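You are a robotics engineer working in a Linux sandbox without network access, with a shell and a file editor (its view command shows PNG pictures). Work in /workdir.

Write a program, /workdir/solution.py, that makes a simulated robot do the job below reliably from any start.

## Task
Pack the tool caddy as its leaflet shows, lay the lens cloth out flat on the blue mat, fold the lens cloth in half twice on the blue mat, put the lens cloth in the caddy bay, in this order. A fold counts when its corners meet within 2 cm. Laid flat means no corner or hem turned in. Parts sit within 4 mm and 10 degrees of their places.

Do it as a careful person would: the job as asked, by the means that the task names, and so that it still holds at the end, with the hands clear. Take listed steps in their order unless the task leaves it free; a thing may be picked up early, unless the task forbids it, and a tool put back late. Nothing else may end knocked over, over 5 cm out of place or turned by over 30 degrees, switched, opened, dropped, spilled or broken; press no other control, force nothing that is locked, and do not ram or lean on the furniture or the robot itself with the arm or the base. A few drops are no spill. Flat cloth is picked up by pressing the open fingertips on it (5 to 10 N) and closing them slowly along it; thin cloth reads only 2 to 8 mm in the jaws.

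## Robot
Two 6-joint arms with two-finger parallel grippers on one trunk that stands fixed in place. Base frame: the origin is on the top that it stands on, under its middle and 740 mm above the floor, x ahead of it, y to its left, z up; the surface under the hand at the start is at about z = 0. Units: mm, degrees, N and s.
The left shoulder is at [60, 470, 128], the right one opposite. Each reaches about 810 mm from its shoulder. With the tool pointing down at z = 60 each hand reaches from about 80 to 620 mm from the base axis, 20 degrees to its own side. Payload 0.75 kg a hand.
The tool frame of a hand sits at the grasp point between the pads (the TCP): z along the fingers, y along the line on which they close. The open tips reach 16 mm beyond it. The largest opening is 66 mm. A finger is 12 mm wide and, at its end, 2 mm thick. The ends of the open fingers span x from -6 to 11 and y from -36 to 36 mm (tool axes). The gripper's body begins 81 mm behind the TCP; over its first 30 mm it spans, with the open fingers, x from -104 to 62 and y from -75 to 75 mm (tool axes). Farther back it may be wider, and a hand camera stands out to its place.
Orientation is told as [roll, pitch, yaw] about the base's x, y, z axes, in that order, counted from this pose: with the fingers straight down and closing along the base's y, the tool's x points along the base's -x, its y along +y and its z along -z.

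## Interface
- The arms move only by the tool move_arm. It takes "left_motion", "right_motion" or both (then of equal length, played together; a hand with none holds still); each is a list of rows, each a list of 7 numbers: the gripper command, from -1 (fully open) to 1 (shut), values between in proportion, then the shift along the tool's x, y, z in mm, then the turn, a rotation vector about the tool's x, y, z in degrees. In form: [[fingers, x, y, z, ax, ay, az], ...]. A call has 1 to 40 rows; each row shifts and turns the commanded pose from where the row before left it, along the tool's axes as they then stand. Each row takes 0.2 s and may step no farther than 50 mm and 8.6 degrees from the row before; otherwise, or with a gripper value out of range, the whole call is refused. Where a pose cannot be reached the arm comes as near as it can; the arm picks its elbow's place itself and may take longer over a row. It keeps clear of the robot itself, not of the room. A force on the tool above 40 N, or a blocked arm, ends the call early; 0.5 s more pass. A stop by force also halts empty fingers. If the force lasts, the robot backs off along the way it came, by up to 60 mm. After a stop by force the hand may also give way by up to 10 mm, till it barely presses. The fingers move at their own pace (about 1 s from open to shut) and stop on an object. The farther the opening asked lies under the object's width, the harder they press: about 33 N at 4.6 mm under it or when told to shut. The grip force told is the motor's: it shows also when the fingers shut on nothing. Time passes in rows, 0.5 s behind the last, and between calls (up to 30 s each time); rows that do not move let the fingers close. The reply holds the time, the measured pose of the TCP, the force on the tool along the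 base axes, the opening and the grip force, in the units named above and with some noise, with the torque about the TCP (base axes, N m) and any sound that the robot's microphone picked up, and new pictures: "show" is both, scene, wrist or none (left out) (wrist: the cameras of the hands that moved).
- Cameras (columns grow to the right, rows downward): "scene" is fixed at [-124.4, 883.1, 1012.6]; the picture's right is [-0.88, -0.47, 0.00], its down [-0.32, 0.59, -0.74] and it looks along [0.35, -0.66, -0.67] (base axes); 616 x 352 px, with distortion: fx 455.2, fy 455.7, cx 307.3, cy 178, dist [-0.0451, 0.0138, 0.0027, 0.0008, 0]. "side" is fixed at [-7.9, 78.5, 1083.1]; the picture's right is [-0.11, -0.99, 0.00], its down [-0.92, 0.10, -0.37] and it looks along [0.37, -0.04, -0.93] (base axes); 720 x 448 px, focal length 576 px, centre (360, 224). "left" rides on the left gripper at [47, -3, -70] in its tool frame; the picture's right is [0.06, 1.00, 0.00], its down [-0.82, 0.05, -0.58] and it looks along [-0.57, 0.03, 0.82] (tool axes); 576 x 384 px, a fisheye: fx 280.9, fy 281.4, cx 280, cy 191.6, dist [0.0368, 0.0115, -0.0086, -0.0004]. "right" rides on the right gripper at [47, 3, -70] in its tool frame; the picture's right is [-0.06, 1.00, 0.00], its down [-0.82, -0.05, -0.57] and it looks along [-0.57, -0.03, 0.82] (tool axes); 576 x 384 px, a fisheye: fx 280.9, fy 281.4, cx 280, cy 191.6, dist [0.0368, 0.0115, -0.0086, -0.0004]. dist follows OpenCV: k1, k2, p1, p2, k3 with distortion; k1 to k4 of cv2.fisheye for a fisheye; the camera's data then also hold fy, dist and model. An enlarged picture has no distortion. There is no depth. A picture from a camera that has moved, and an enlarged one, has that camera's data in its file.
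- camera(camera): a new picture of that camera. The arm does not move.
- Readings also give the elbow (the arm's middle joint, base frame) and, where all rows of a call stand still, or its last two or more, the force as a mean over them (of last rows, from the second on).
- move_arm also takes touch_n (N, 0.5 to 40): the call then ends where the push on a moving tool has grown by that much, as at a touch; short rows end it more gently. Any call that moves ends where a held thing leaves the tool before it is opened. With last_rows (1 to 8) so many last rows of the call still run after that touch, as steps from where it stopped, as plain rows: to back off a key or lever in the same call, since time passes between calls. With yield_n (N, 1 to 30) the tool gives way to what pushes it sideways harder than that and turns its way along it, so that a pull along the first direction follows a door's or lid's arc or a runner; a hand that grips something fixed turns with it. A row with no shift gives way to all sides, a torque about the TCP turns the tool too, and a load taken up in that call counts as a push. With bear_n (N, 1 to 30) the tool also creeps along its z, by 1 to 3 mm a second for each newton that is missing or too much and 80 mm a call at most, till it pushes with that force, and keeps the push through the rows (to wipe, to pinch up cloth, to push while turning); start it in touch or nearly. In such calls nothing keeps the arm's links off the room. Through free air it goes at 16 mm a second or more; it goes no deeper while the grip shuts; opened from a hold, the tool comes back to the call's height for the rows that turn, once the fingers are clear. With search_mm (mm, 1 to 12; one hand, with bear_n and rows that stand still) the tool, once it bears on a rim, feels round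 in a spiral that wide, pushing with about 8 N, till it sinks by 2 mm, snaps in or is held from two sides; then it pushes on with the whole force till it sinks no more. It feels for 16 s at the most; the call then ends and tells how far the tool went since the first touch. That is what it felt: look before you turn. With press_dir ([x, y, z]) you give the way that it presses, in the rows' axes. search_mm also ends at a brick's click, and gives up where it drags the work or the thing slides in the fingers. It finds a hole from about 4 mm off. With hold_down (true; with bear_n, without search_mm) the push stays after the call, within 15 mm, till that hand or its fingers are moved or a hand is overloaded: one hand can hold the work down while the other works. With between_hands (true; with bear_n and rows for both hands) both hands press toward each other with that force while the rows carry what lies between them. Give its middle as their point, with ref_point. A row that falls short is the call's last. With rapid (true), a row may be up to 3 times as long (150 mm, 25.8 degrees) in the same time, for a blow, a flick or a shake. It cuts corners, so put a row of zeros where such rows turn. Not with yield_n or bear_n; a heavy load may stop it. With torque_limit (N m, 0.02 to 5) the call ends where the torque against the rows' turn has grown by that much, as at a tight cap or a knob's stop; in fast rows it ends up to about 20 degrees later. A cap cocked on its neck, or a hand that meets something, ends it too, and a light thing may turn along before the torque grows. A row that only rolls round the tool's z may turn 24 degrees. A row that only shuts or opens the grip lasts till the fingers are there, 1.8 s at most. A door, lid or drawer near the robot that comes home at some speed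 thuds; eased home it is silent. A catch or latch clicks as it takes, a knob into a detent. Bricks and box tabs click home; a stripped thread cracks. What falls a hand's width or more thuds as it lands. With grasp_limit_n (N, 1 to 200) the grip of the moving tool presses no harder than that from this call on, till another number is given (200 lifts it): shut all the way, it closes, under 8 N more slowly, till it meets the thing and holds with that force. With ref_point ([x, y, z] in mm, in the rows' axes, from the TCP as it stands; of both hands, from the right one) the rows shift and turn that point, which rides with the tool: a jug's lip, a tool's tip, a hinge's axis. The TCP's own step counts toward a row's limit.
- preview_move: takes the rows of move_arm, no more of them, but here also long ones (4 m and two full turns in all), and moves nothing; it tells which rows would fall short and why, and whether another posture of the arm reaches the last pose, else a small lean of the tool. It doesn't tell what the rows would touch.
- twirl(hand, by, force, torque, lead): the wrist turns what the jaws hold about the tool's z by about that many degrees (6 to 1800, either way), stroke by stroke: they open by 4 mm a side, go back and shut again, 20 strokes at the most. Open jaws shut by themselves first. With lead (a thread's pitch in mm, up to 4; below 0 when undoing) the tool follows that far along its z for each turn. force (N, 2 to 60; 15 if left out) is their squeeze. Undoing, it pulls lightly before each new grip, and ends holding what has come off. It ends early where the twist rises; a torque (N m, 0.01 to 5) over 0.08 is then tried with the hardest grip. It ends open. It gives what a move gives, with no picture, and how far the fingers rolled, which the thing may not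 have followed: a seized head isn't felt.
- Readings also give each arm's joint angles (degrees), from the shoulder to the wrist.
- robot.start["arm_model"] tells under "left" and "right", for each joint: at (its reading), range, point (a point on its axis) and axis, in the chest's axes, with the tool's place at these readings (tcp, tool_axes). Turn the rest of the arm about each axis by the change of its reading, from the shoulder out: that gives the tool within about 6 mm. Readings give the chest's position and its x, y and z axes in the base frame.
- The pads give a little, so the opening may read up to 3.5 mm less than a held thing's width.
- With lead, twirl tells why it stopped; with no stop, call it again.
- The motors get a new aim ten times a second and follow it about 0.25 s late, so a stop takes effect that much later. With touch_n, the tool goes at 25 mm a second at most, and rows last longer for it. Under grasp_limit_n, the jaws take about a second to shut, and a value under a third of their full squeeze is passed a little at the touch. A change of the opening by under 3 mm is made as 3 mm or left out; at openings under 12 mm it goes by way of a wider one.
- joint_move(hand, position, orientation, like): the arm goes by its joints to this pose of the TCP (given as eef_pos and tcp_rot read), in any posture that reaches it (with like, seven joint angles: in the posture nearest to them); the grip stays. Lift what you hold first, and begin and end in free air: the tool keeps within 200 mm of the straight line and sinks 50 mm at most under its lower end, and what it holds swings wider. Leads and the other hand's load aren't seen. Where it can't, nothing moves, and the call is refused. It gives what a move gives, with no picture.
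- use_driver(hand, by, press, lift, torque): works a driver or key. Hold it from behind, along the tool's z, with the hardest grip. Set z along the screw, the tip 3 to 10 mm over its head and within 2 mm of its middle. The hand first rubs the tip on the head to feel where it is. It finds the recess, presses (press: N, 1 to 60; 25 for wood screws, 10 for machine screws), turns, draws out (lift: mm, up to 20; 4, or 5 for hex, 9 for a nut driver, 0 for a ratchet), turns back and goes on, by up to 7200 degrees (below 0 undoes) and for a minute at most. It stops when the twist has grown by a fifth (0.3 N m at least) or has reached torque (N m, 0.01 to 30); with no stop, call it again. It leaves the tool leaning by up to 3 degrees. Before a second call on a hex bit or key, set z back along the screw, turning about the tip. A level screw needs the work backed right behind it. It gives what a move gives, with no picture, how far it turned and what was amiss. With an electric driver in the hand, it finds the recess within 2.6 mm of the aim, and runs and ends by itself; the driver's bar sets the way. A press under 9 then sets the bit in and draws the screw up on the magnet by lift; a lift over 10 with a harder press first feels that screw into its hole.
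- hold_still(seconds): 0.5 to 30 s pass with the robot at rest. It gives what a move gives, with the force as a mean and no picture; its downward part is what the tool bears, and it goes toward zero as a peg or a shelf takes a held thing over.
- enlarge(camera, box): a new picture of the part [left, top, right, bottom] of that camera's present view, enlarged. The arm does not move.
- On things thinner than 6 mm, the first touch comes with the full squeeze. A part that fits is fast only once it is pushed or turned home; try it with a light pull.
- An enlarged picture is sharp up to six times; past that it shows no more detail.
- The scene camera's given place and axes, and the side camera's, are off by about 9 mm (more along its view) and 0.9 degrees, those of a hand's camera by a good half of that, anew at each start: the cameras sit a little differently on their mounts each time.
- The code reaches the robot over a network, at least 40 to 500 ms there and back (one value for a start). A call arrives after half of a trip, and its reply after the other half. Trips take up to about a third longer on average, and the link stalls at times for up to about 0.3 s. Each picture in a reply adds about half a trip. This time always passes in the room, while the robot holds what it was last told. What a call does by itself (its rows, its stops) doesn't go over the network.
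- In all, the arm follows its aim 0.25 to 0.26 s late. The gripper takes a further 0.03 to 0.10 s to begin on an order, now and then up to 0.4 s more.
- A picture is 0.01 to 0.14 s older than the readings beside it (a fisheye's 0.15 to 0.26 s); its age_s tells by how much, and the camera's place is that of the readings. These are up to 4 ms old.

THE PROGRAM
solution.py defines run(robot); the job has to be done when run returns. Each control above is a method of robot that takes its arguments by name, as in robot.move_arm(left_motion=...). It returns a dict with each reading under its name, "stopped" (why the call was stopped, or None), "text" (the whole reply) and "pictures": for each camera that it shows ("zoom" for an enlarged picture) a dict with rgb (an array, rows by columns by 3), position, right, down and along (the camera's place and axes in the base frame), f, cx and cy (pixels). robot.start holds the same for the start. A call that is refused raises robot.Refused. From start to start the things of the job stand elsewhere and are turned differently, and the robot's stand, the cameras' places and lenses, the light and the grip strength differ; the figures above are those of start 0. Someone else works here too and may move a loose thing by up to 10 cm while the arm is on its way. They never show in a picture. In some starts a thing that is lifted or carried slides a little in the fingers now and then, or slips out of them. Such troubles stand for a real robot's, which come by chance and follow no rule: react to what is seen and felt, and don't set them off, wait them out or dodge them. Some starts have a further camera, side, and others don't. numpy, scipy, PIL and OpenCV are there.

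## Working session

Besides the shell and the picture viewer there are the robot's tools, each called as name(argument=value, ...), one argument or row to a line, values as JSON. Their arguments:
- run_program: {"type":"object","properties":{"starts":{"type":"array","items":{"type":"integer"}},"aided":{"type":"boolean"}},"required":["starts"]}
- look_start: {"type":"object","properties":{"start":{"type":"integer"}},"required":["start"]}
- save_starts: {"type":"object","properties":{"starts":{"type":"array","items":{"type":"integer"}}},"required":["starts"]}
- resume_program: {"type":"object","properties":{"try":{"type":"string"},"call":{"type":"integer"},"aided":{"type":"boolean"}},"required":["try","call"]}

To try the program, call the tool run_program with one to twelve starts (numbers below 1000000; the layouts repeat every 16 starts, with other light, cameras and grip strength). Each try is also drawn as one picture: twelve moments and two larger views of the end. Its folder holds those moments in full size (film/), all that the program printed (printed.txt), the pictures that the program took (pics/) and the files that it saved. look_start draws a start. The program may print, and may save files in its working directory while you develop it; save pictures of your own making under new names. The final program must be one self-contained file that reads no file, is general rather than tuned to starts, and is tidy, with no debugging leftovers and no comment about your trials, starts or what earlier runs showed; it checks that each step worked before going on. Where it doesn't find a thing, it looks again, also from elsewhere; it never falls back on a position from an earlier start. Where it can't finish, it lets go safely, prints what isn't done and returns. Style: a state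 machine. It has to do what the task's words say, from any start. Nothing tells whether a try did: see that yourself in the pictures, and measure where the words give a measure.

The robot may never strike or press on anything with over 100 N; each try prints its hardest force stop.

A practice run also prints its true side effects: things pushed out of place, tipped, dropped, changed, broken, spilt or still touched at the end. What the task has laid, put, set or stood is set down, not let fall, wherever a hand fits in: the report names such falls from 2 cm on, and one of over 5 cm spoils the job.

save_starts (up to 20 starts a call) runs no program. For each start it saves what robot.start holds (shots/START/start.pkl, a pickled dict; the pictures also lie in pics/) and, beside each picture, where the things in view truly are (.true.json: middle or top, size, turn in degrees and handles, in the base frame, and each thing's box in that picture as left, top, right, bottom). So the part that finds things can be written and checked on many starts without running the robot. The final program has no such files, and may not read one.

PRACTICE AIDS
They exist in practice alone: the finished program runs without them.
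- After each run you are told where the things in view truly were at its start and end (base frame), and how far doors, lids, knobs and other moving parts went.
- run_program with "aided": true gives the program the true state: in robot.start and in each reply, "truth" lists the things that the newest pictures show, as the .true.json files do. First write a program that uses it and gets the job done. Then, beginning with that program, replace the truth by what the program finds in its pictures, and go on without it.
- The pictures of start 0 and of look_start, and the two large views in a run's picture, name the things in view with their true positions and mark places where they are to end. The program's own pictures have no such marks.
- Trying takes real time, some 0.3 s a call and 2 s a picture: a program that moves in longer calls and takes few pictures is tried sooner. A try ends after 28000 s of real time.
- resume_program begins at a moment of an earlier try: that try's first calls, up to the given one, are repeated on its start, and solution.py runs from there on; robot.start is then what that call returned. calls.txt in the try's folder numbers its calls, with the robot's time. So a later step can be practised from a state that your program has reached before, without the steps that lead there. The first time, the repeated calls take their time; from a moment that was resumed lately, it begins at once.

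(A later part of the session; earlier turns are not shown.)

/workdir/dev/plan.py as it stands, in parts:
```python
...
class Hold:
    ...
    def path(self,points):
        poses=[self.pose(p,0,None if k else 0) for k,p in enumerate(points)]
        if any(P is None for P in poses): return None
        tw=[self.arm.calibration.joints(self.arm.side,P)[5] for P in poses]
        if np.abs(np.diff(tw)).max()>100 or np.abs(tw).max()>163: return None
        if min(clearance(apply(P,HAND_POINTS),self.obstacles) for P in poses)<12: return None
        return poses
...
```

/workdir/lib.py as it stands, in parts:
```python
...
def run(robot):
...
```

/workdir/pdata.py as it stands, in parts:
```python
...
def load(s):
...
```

View /workdir/runs/058_start176/film.png

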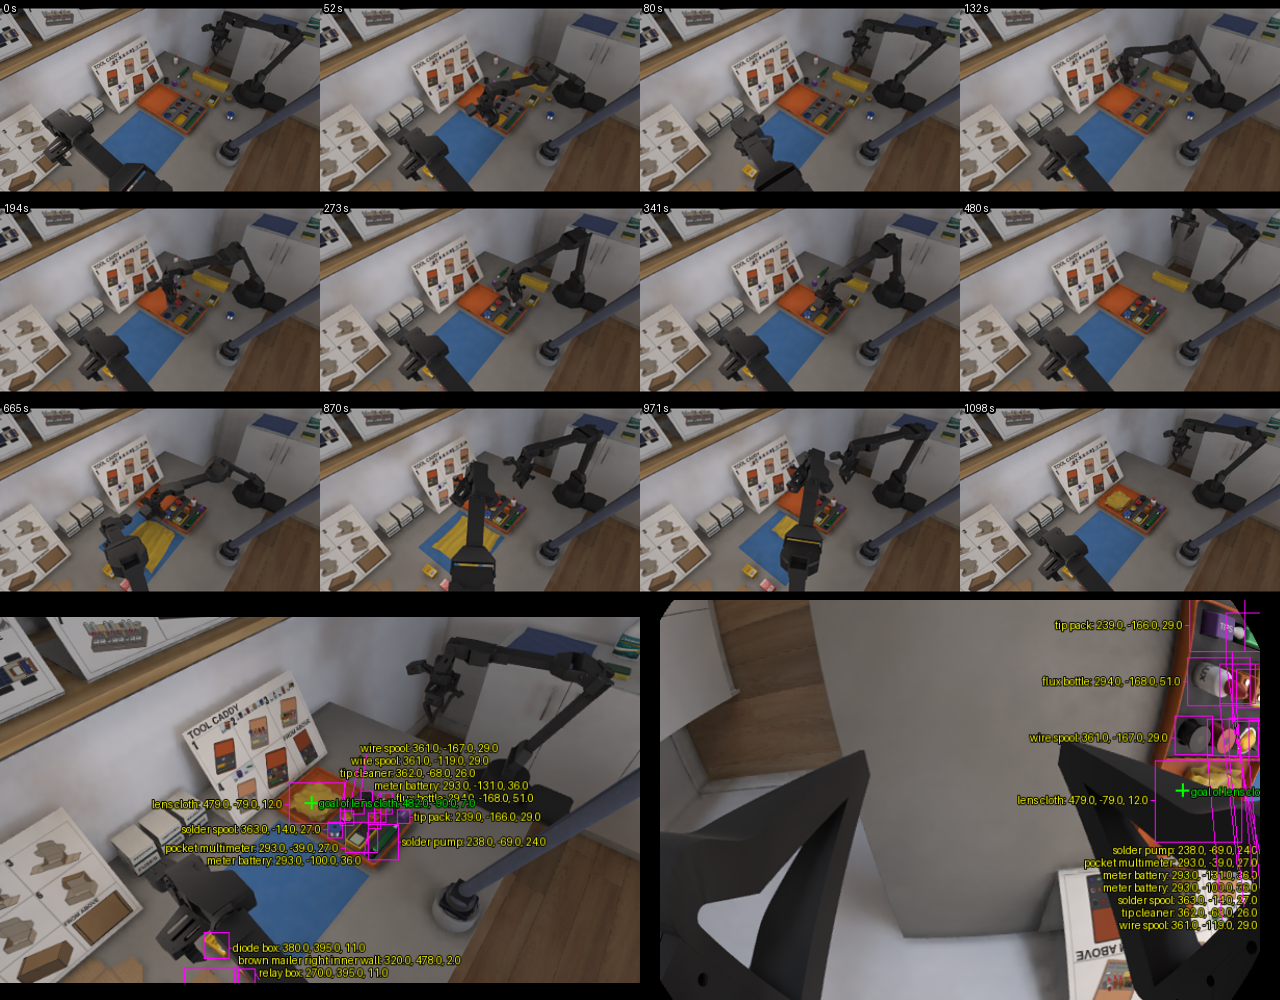

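```bash
cd /workdir && tail -n 75 runs/058_start171/calls.txt | cut -c1-170 | head -n 62; python3 - <<'E'
import glob,os,collections,time
B=collections.defaultdict(list)
for d in glob.glob('runs/0[345]*_*'): B[d[5:8]].append(d)
for k in sorted(B):
    s=[os.path.getmtime(d+'/solution.py') for d in B[k] if os.path.exists(d+'/solution.py')]; e=[os.path.getmtime(d+'/film.png') for d in B[k] if os.path.exists(d+'/film.png')]
    n=[sum(1 for _ in open(d+'/calls.txt')) for d in B[k] if os.path.exists(d+'/calls.txt')]
    if s and e and n: print(k,len(B[k]),time.strftime('%H:%M',time.gmtime(min(s))),time.strftime('%H:%M',time.gmtime(min(e))),time.strftime('%H:%M',time.gmtime(max(e))),max(n))
E
```

```text
251 698.4 s move_arm
252 701.9 s move_arm
253 707.9 s move_arm
254 716.9 s move_arm
255 718.5 s move_arm
256 726.8 s move_arm
257 731.3 s move_arm
258 733.1 s move_arm
259 735.5 s move_arm
260 736.8 s move_arm
261 738.2 s move_arm
262 741.6 s move_arm
263 743.1 s move_arm
264 748.4 s move_arm
265 751.6 s move_arm
266 754.3 s move_arm
267 756.8 s move_arm
268 760.2 s move_arm
269 762.3 s move_arm
270 764.5 s move_arm
271 765.9 s move_arm
272 767.3 s move_arm
273 771.1 s move_arm
274 773.2 s move_arm
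275 780.7 s move_arm
276 784.5 s move_arm
277 786.2 s move_arm
278 788.4 s move_arm
279 789.7 s move_arm
280 791.1 s move_arm
281 794.9 s move_arm
282 797.2 s move_arm
283 799.7 s move_arm
284 805.1 s move_arm
285 814.2 s move_arm
286 815.8 s move_arm
287 826.6 s move_arm
288 828.1 s move_arm
289 832.7 s move_arm
290 834.5 s move_arm
291 837.1 s move_arm
292 838.5 s move_arm
293 839.8 s move_arm
294 845.5 s move_arm
295 847.1 s move_arm
296 848.9 s move_arm
297 852.6 s move_arm
298 855.4 s move_arm
299 856.9 s move_arm
300 859.2 s move_arm
301 861.7 s move_arm
302 867.5 s move_arm
303 874.7 s move_arm
304 876.3 s move_arm
305 878.3 s move_arm
306 879.7 s move_arm
307 881.0 s move_arm
308 884.8 s move_arm
309 887.2 s move_arm
310 889.6 s move_arm
311 894.2 s move_arm
312 901.6 s move_arm
030 1 04:18 00:00 00:00 321
031 1 04:32 00:00 00:00 294
032 1 04:47 00:00 00:00 310
033 1 05:00 00:00 00:00 316
034 1 05:13 00:00 00:00 340
035 1 05:24 00:00 00:00 317
036 12 05:31 00:00 00:00 388
037 12 06:29 00:00 00:00 367
038 1 07:14 00:00 00:00 347
039 12 07:49 00:00 00:00 435
040 1 08:29 00:00 00:00 348
041 1 08:41 00:00 00:00 334
042 1 08:47 00:00 00:00 357
043 1 09:00 00:00 00:00 342
044 1 09:14 00:00 00:00 77
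045 1 09:28 00:00 00:00 371
046 12 09:46 00:00 00:00 439
047 12 10:50 00:00 00:00 370
048 12 11:37 00:00 00:00 425
049 12 12:29 00:00 00:00 605
050 1 13:49 00:00 00:00 333
051 1 14:20 00:00 00:00 302
052 1 14:28 00:00 00:00 356
053 1 14:36 00:00 00:00 326
054 12 14:47 00:00 00:00 365
055 12 15:31 00:00 00:00 539
056 12 16:33 00:00 00:00 434
057 12 17:23 00:00 00:00 433
058 12 18:08 00:00 00:00 424
```

```bash
cd /workdir && ls runs/058_start171/pics | tail -n 24 | grep -v json | tr '\n' ' '; python3 - <<'E'
import glob,json,cv2,numpy as np
rows=[]
def crop(f):
    im=cv2.imread(f); h=cv2.cvtColor(im,cv2.COLOR_BGR2HSV); m=((h[...,0]>18)&(h[...,0]<35)&(h[...,1]>110)&(h[...,2]>50)).astype(np.uint8)
    n,l,st,c=cv2.connectedComponentsWithStats(cv2.morphologyEx(m,cv2.MORPH_OPEN,np.ones((3,3)))); k=1+st[1:,4].argmax(); x,y=c[k]
    return cv2.resize(cv2.getRectSubPix(im,(170,170),(x,y)),(250,250),interpolation=cv2.INTER_CUBIC)
T=[]
for d in sorted(glob.glob('runs/058_*')):
    P=sorted(p for p in glob.glob(d+'/pics/*') if not p.endswith('json'))
    L=[p for p in P if 'left' in p]; R=[p for p in P if 'right' in p]
    a,b=crop(L[-1]),crop(R[-1]); cv2.putText(a,d[-3:],(4,18),0,0.6,(255,255,255),2); T.append(np.hstack([a,b]))
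    # landing: last two calls with both pictures
    both=[p for p in L if p.replace('left','right') in R]
    pos=[np.array(json.load(open(p.rsplit('.',1)[0]+'.json'))['position']) for p in both[-2:]]
    print(d[-3:],both[-2].split('/')[-1],both[-1].split('/')[-1],(pos[1]-pos[0]).round(0))
cv2.imwrite('tmp/m58.png',np.vstack([np.hstack(T[i:i+3]) for i in range(0,12,3)]))
E
```

```text
344_right.png 346_left.png 346_right.png 348_left.png 348_right.png 353_left.png 358_left.png 360_left.png 364_right.png 369_right.png 370_right.png 373_right.png 165 441_left.png 444_left.png [-23.   0.  33.]
166 374_left.png 376_left.png [-24.   0.  31.]
167 405_left.png 407_left.png [-10.   1.  31.]
168 376_left.png 378_left.png [-14.   1.  33.]
169 354_left.png 356_left.png [-18.   1.  31.]
170 330_left.png 332_left.png [-21.   2.  33.]
171 346_left.png 348_left.png [-17.   1.  32.]
172 335_left.png 337_left.png [-20.   2.  30.]
173 328_left.png 330_left.png [-20.   2.  30.]
174 398_left.png 400_left.png [-14.   0.  29.]
175 331_left.png 333_left.png [-27.  -0.  31.]
176 406_left.png 408_left.png [-23.   1.  28.]
```

View /workdir/tmp/m58.png

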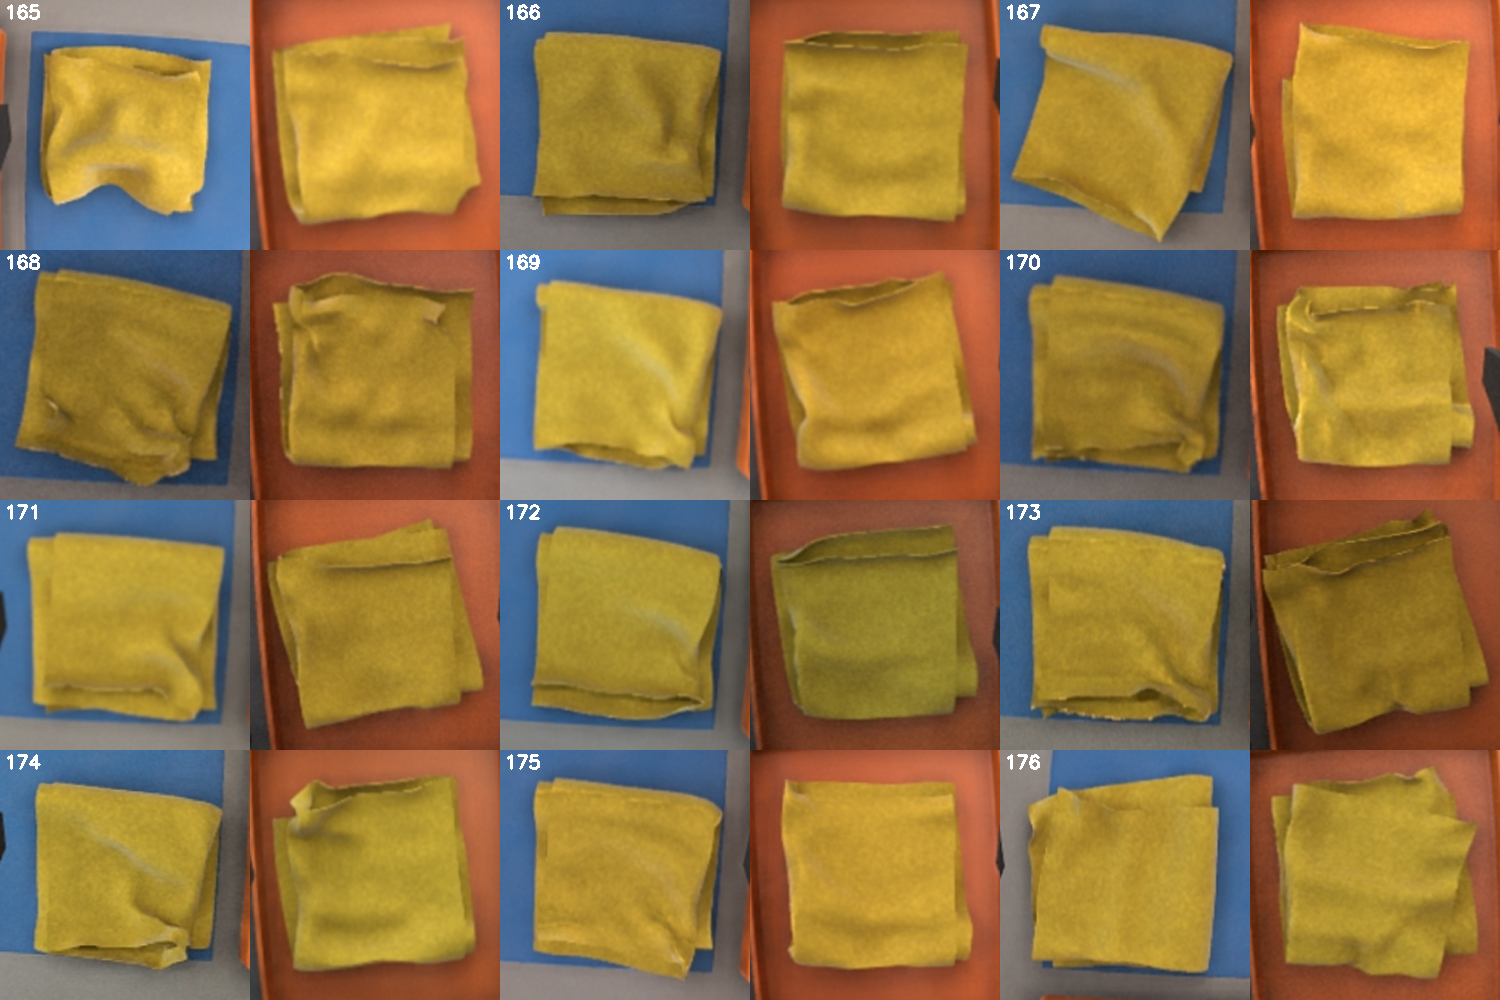

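```bash
cd /workdir && cat > tmp/fin.py <<'E'
import subprocess,re,numpy as np,pic,glob
T=''.join(subprocess.run(['python3','res.py',p],capture_output=True,text=True).stdout for p in ('055','056','057'))
print(T[-2600:])
D={};F={}
for l in T.splitlines():
    m=re.findall(r'(?:F2|end) z\d+ (\S+) (\S+) (\S+) ',l)
    if len(m)>=2: F[100+int(l[:2])],D[100+int(l[:2])]=[np.array([[0,0]]+[list(map(int,p.split(',')))[:2] for p in q],float) for q in m[-2:]]
sp=lambda c:np.linalg.norm(c[...,:,None,:]-c[...,None,:,:],axis=-1).max((-1,-2))
M={5:190,6:90,7:140,8:140,9:140,10:90,11:140,12:140,13:140,14:140,15:140,0:190}
for k in range(16): print(k,M.get(k),[(s,int(sp(F[s])),int(sp(D[s]))) for s in D if s%16==k])
for name,A in (('F2',F),('end',D)):
    X=np.array([A[s] for s in A if s>152]); print(name,np.median(X,0).round(1).tolist(),X.std(0).round(1).tolist())
E
PYTHONPATH=.:$PYTHONPATH python3 tmp/fin.py; ls runs/058_start176/pics | grep -v json | tail -n 22 | tr '\n' ' '; echo;  ls runs/058_start165/pics | grep -v json | tail -n 22 | tr '\n' ' '
```

```text
43 0.99 F1 5,-8,10 2,6,10 | F2 z3 -6,-11,12 7,-4,14 1,-18,25 (18/28) | end z8 -11,-14,17 4,-13,21 -8,-24,32 (25/34)
44 0.96 n16,24 | F1 0,-4,1 -12,0,3 | F2 z3 8,-7,3 25,1,10 23,3,11 (25/25) | end z8 8,-9,8 27,-6,15 24,2,13 (27/28)
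45 1.00 n-29,-35 | n-4,58 | F1 -1,-4,1 -9,12,0 | F2 z5 3,-6,6 12,-5,18 0,-11,20 (13/18) | end z10 8,-8,8 20,-14,23 13,-19,23 (24/27)
46 0.99 F1 5,-7,16 -1,4,10 | F2 z3 6,-9,11 8,1,7 7,-7,16 (10/16) | end z9 3,-9,15 6,2,13 4,-12,20 (14/16)
47 0.97 F1 2,1,1 0,6,10 | F2 z6 9,-8,3 5,2,12 -12,-3,15 (21/24) | end z11 12,-16,8 2,-7,15 -18,-2,19 (33/34)
48 0.97 F1 -1,-4,10 -2,10,8 | F2 z3 17,-3,10 -2,-8,8 -13,-19,20 (34/35) | end z8 13,-12,16 -1,-16,13 -26,-11,21 (39/39)
49 0.99 n-10,84 | F1 5,8,0 -2,1,11 | F2 z4 1,2,6 4,7,13 -12,4,15 (16/16) | end z10 5,-2,9 12,1,16 -9,6,19 (21/21)
50 0.99 n-29,-34 | n-29,-35 | F1 8,-3,10 1,7,0 | F2 z3 1,-1,4 8,5,15 6,0,17 (9/15) | end z9 1,-5,10 10,-1,21 5,0,23 (10/15)
51 0.97 F1 0,-6,13 0,-8,14 | F2 z7 -2,-1,13 15,-1,14 -17,-5,26 (32/34) | end z12 2,-1,15 21,-2,8 -36,26,25 (63/65)
52 1.00 F1 -5,1,11 2,3,8 | F2 z3 9,1,9 8,8,18 -3,1,20 (13/18) | end z8 8,-1,14 8,5,22 -2,1,23 (10/16)
53 0.98 n7,3 | F1 4,-1,3 4,4,13 | F2 z3 9,-10,6 4,7,17 -12,2,22 (24/29) | end z8 8,-16,16 0,-5,24 -19,0,25 (31/32)
54 0.98 F1 -1,0,12 -3,18,0 | F2 z3 9,4,7 7,20,10 11,-1,18 (21/22) | end z8 7,1,11 11,19,14 6,-2,24 (21/23)
55 0.98 F1 5,4,15 1,-10,7 | F1 4,4,15 2,-10,7 | F2 z3 -1,4,5 18,9,10 23,10,14 (25/27) | end z9 1,3,10 25,1,22 25,6,17 (25/28)
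56 0.99 n-22,-39 | n-22,-39 | F1 3,-3,8 6,1,2 | F2 z7 2,-2,11 1,-2,12 -13,-8,10 (16/16) | end z15 0,-7,18 -1,-10,17 -14,-10,16 (17/17)
57 0.98 n3,58 | F1 5,4,3 1,1,11 | F2 z3 0,1,7 -2,4,13 -8,3,20 (8/19) | end z8 2,-6,15 -3,-4,19 -14,1,27 (17/23)
58 None [233] FAILED a part for the caddy cannot be found | [238] FAILED the cloth's hem is out of reach
59 1.00 F1 4,-2,11 6,-4,9 | F2 z3 4,-1,8 -1,3,7 -12,3,19 (16/20) | end z8 0,-7,11 -2,-6,12 -13,-3,23 (13/20)
60 0.99 n1,28 | F1 8,2,15 2,-5,3 | X | F1 8,1,13 -10,11,8 | F2 z3 -6,7,5 1,1,18 -2,7,19 (9/17) | end z8 -6,9,10 -1,2,25 0,13,25 (13/21)
61 0.97 F1 12,-2,11 4,5,7 | F1 13,-3,11 4,7,5 | F2 z3 1,-1,4 11,1,16 -5,-7,27 (17/25) | end z8 3,-4,10 12,-3,22 -10,-9,32 (22/27)
62 0.98 F1 5,-3,10 1,-1,6 | X | F1 6,-4,10 4,13,15 | F2 z7 -1,2,10 -2,6,12 -5,-10,19 (16/17) | end z13 -3,-4,15 -1,0,16 2,-16,23 (16/18)
63 1.00 F1 7,-4,9 2,-5,10 | F2 z3 -7,-6,4 4,-4,10 -2,-7,18 (11/16) | end z9 -10,-4,9 4,-7,16 0,-6,23 (14/17)
64 1.00 F1 4,6,11 5,2,11 | F1 4,5,10 14,-1,1 | F2 z4 7,8,13 2,5,16 -18,2,13 (25/25) | end z9 4,9,17 -2,3,18 -27,6,18 (31/31)

0 190 [(144, 25, 27), (160, 9, 13)]
1 None [(129, 22, 18), (145, 13, 24), (161, 17, 22)]
2 None [(130, 10, 10), (146, 10, 14), (162, 16, 16)]
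3 None [(131, 10, 19), (147, 21, 33), (163, 11, 14)]
4 None [(132, 19, 17), (148, 34, 39), (164, 25, 31)]
5 190 [(133, 17, 17), (149, 16, 21)]
6 90 [(134, 17, 18), (150, 9, 10)]
7 140 [(135, 16, 30), (151, 32, 63)]
8 140 [(136, 20, 20), (152, 13, 10)]
9 140 [(137, 38, 39), (153, 24, 31)]
10 90 [(138, 19, 25), (154, 21, 21)]
11 140 [(139, 33, 38), (155, 25, 25)]
12 140 [(140, 25, 24), (156, 16, 17)]
13 140 [(141, 22, 23), (157, 8, 17)]
14 140 [(142, 13, 16)]
15 140 [(143, 18, 25), (159, 16, 13)]
F2 [[0.0, 0.0], [1.0, 1.0], [2.0, 4.0], [-5.0, 2.0]] [[0.0, 0.0], [5.2, 5.1], [5.8, 6.1], [11.2, 6.3]]
end [[0.0, 0.0], [1.0, -4.0], [-1.0, -3.0], [-10.0, -2.0]] [[0.0, 0.0], [5.1, 7.1], [8.3, 7.4], [13.6, 7.9]]
382_left.png 384_left.png 389_left.png 391_left.png 394_left.png 398_left.png 398_right.png 403_left.png 403_right.png 404_left.png 404_right.png 406_left.png 406_right.png 408_left.png 408_right.png 413_left.png 418_left.png 420_left.png 423_right.png 428_right.png 429_right.png 433_right.png 
427_left.png 429_left.png 433_left.png 433_right.png 438_left.png 438_right.png 439_left.png 439_right.png 441_left.png 441_right.png 444_left.png 444_right.png 448_left.png 453_left.png 455_left.png 458_right.png 465_right.png 468_left.png 471_right.png 476_right.png 477_right.png 480_right.png 
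```

```bash
cd /workdir && cmp solution.py runs/058_start165/solution.py && echo identical; grep -n -i "trial\|debug\|start [0-9]\|earlier run\|TODO" solution.py; python3 - <<'E'
import glob,json,cv2,numpy as np
K=None
def top(f,cy):
    j=json.load(open(f[:-4]+'.json')); im=cv2.imread(f)
    g=np.mgrid[0:360,0:360].reshape(2,-1).T.astype(float); P=np.c_[530-g[:,0],cy+175-g[:,1],np.full(len(g),3.)]-j['position']
    c=P@np.array([j['right'],j['down'],j['along']]).T; r=np.hypot(c[:,0],c[:,1])+1e-9; t=np.arctan2(r,c[:,2]); k=j['dist']
    d=t*(1+k[0]*t**2+k[1]*t**4+k[2]*t**6+k[3]*t**8)/r; fx=j.get('fx',j.get('f'))
    u=(fx*d*c[:,0]+j['cx']).reshape(360,360).astype('f4'); v=(j['fy']*d*c[:,1]+j['cy']).reshape(360,360).astype('f4')
    return cv2.remap(im,u,v,cv2.INTER_LINEAR),j['position'][2]
T=[]
for d in sorted(glob.glob('runs/058_*')):
    s=int(d[-3:]); cy={165:190,176:190,166:90,170:90}.get(s,140); best=None
    for f in sorted(glob.glob(d+'/pics/*left.png'))[::-1]:
        if json.load(open(f[:-4]+'.json'))['position'][2]<280: continue
        im,z=top(f,cy); h=cv2.cvtColor(im,cv2.COLOR_BGR2HSV); a=((h[...,0]>15)&(h[...,0]<40)&(h[...,1]>100)&(h[...,2]>30)).sum()
        if a>0.8*240**2: best=im; break
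    cv2.putText(best,'%d %s'%(s,f.split('/')[-1][:3]),(4,18),0,0.6,(255,255,255),2); T.append(best)
cv2.imwrite('tmp/flat58.png',np.vstack([np.hstack(T[i:i+4]) for i in range(0,12,4)]))
E
```

```text
identical
```

View /workdir/tmp/flat58.png

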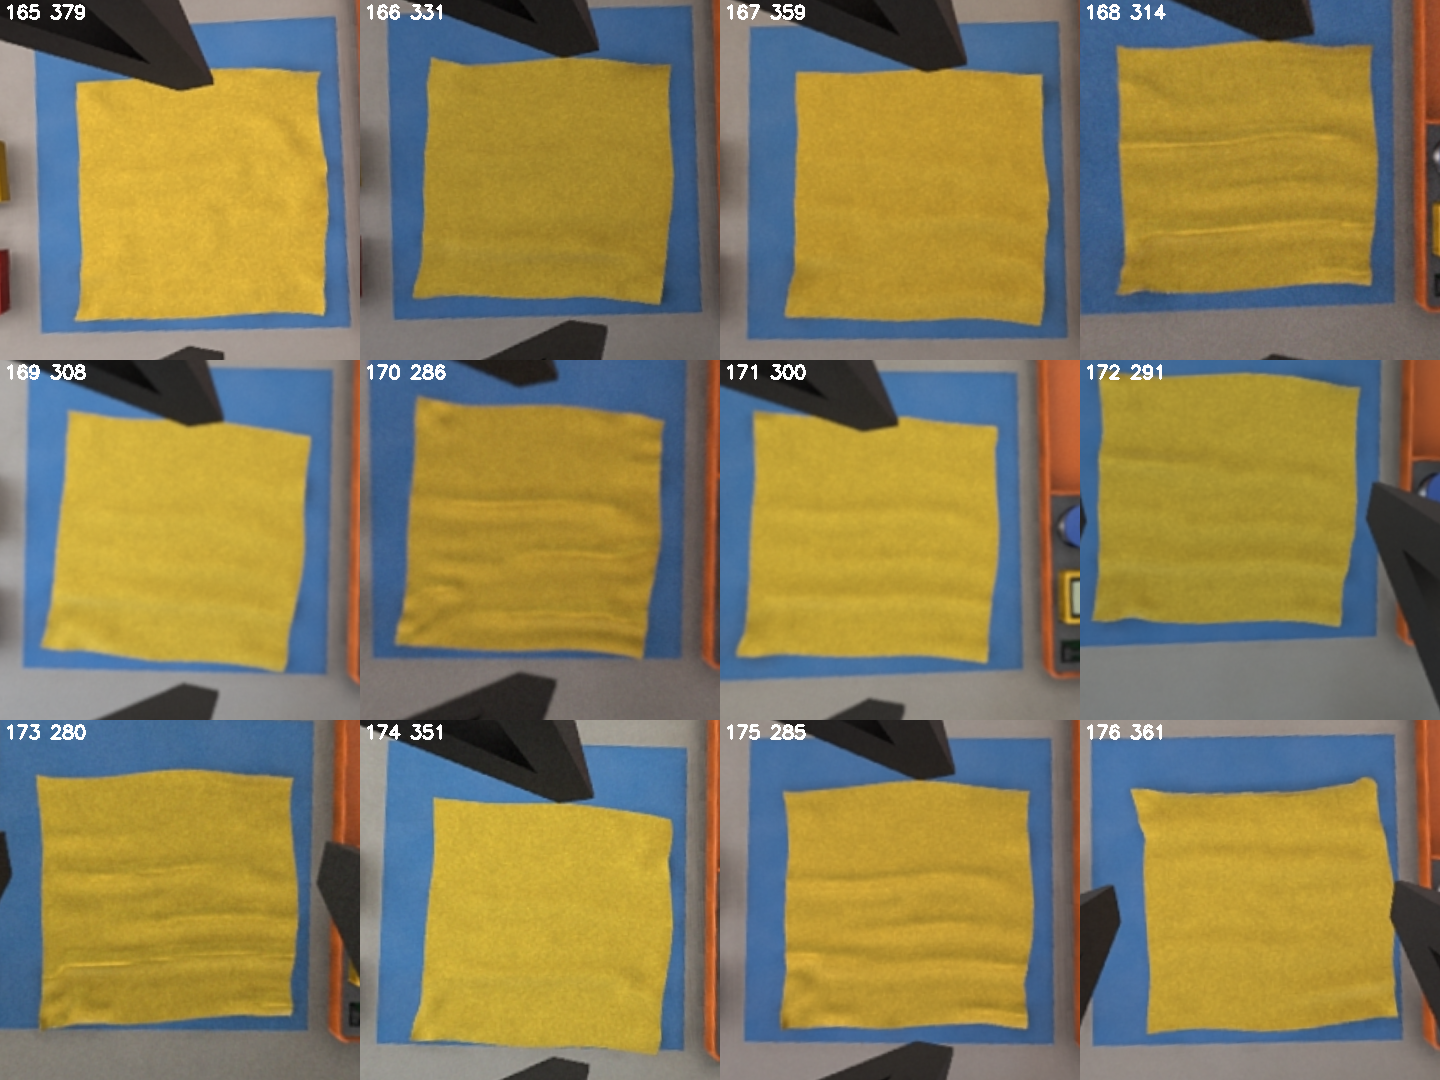

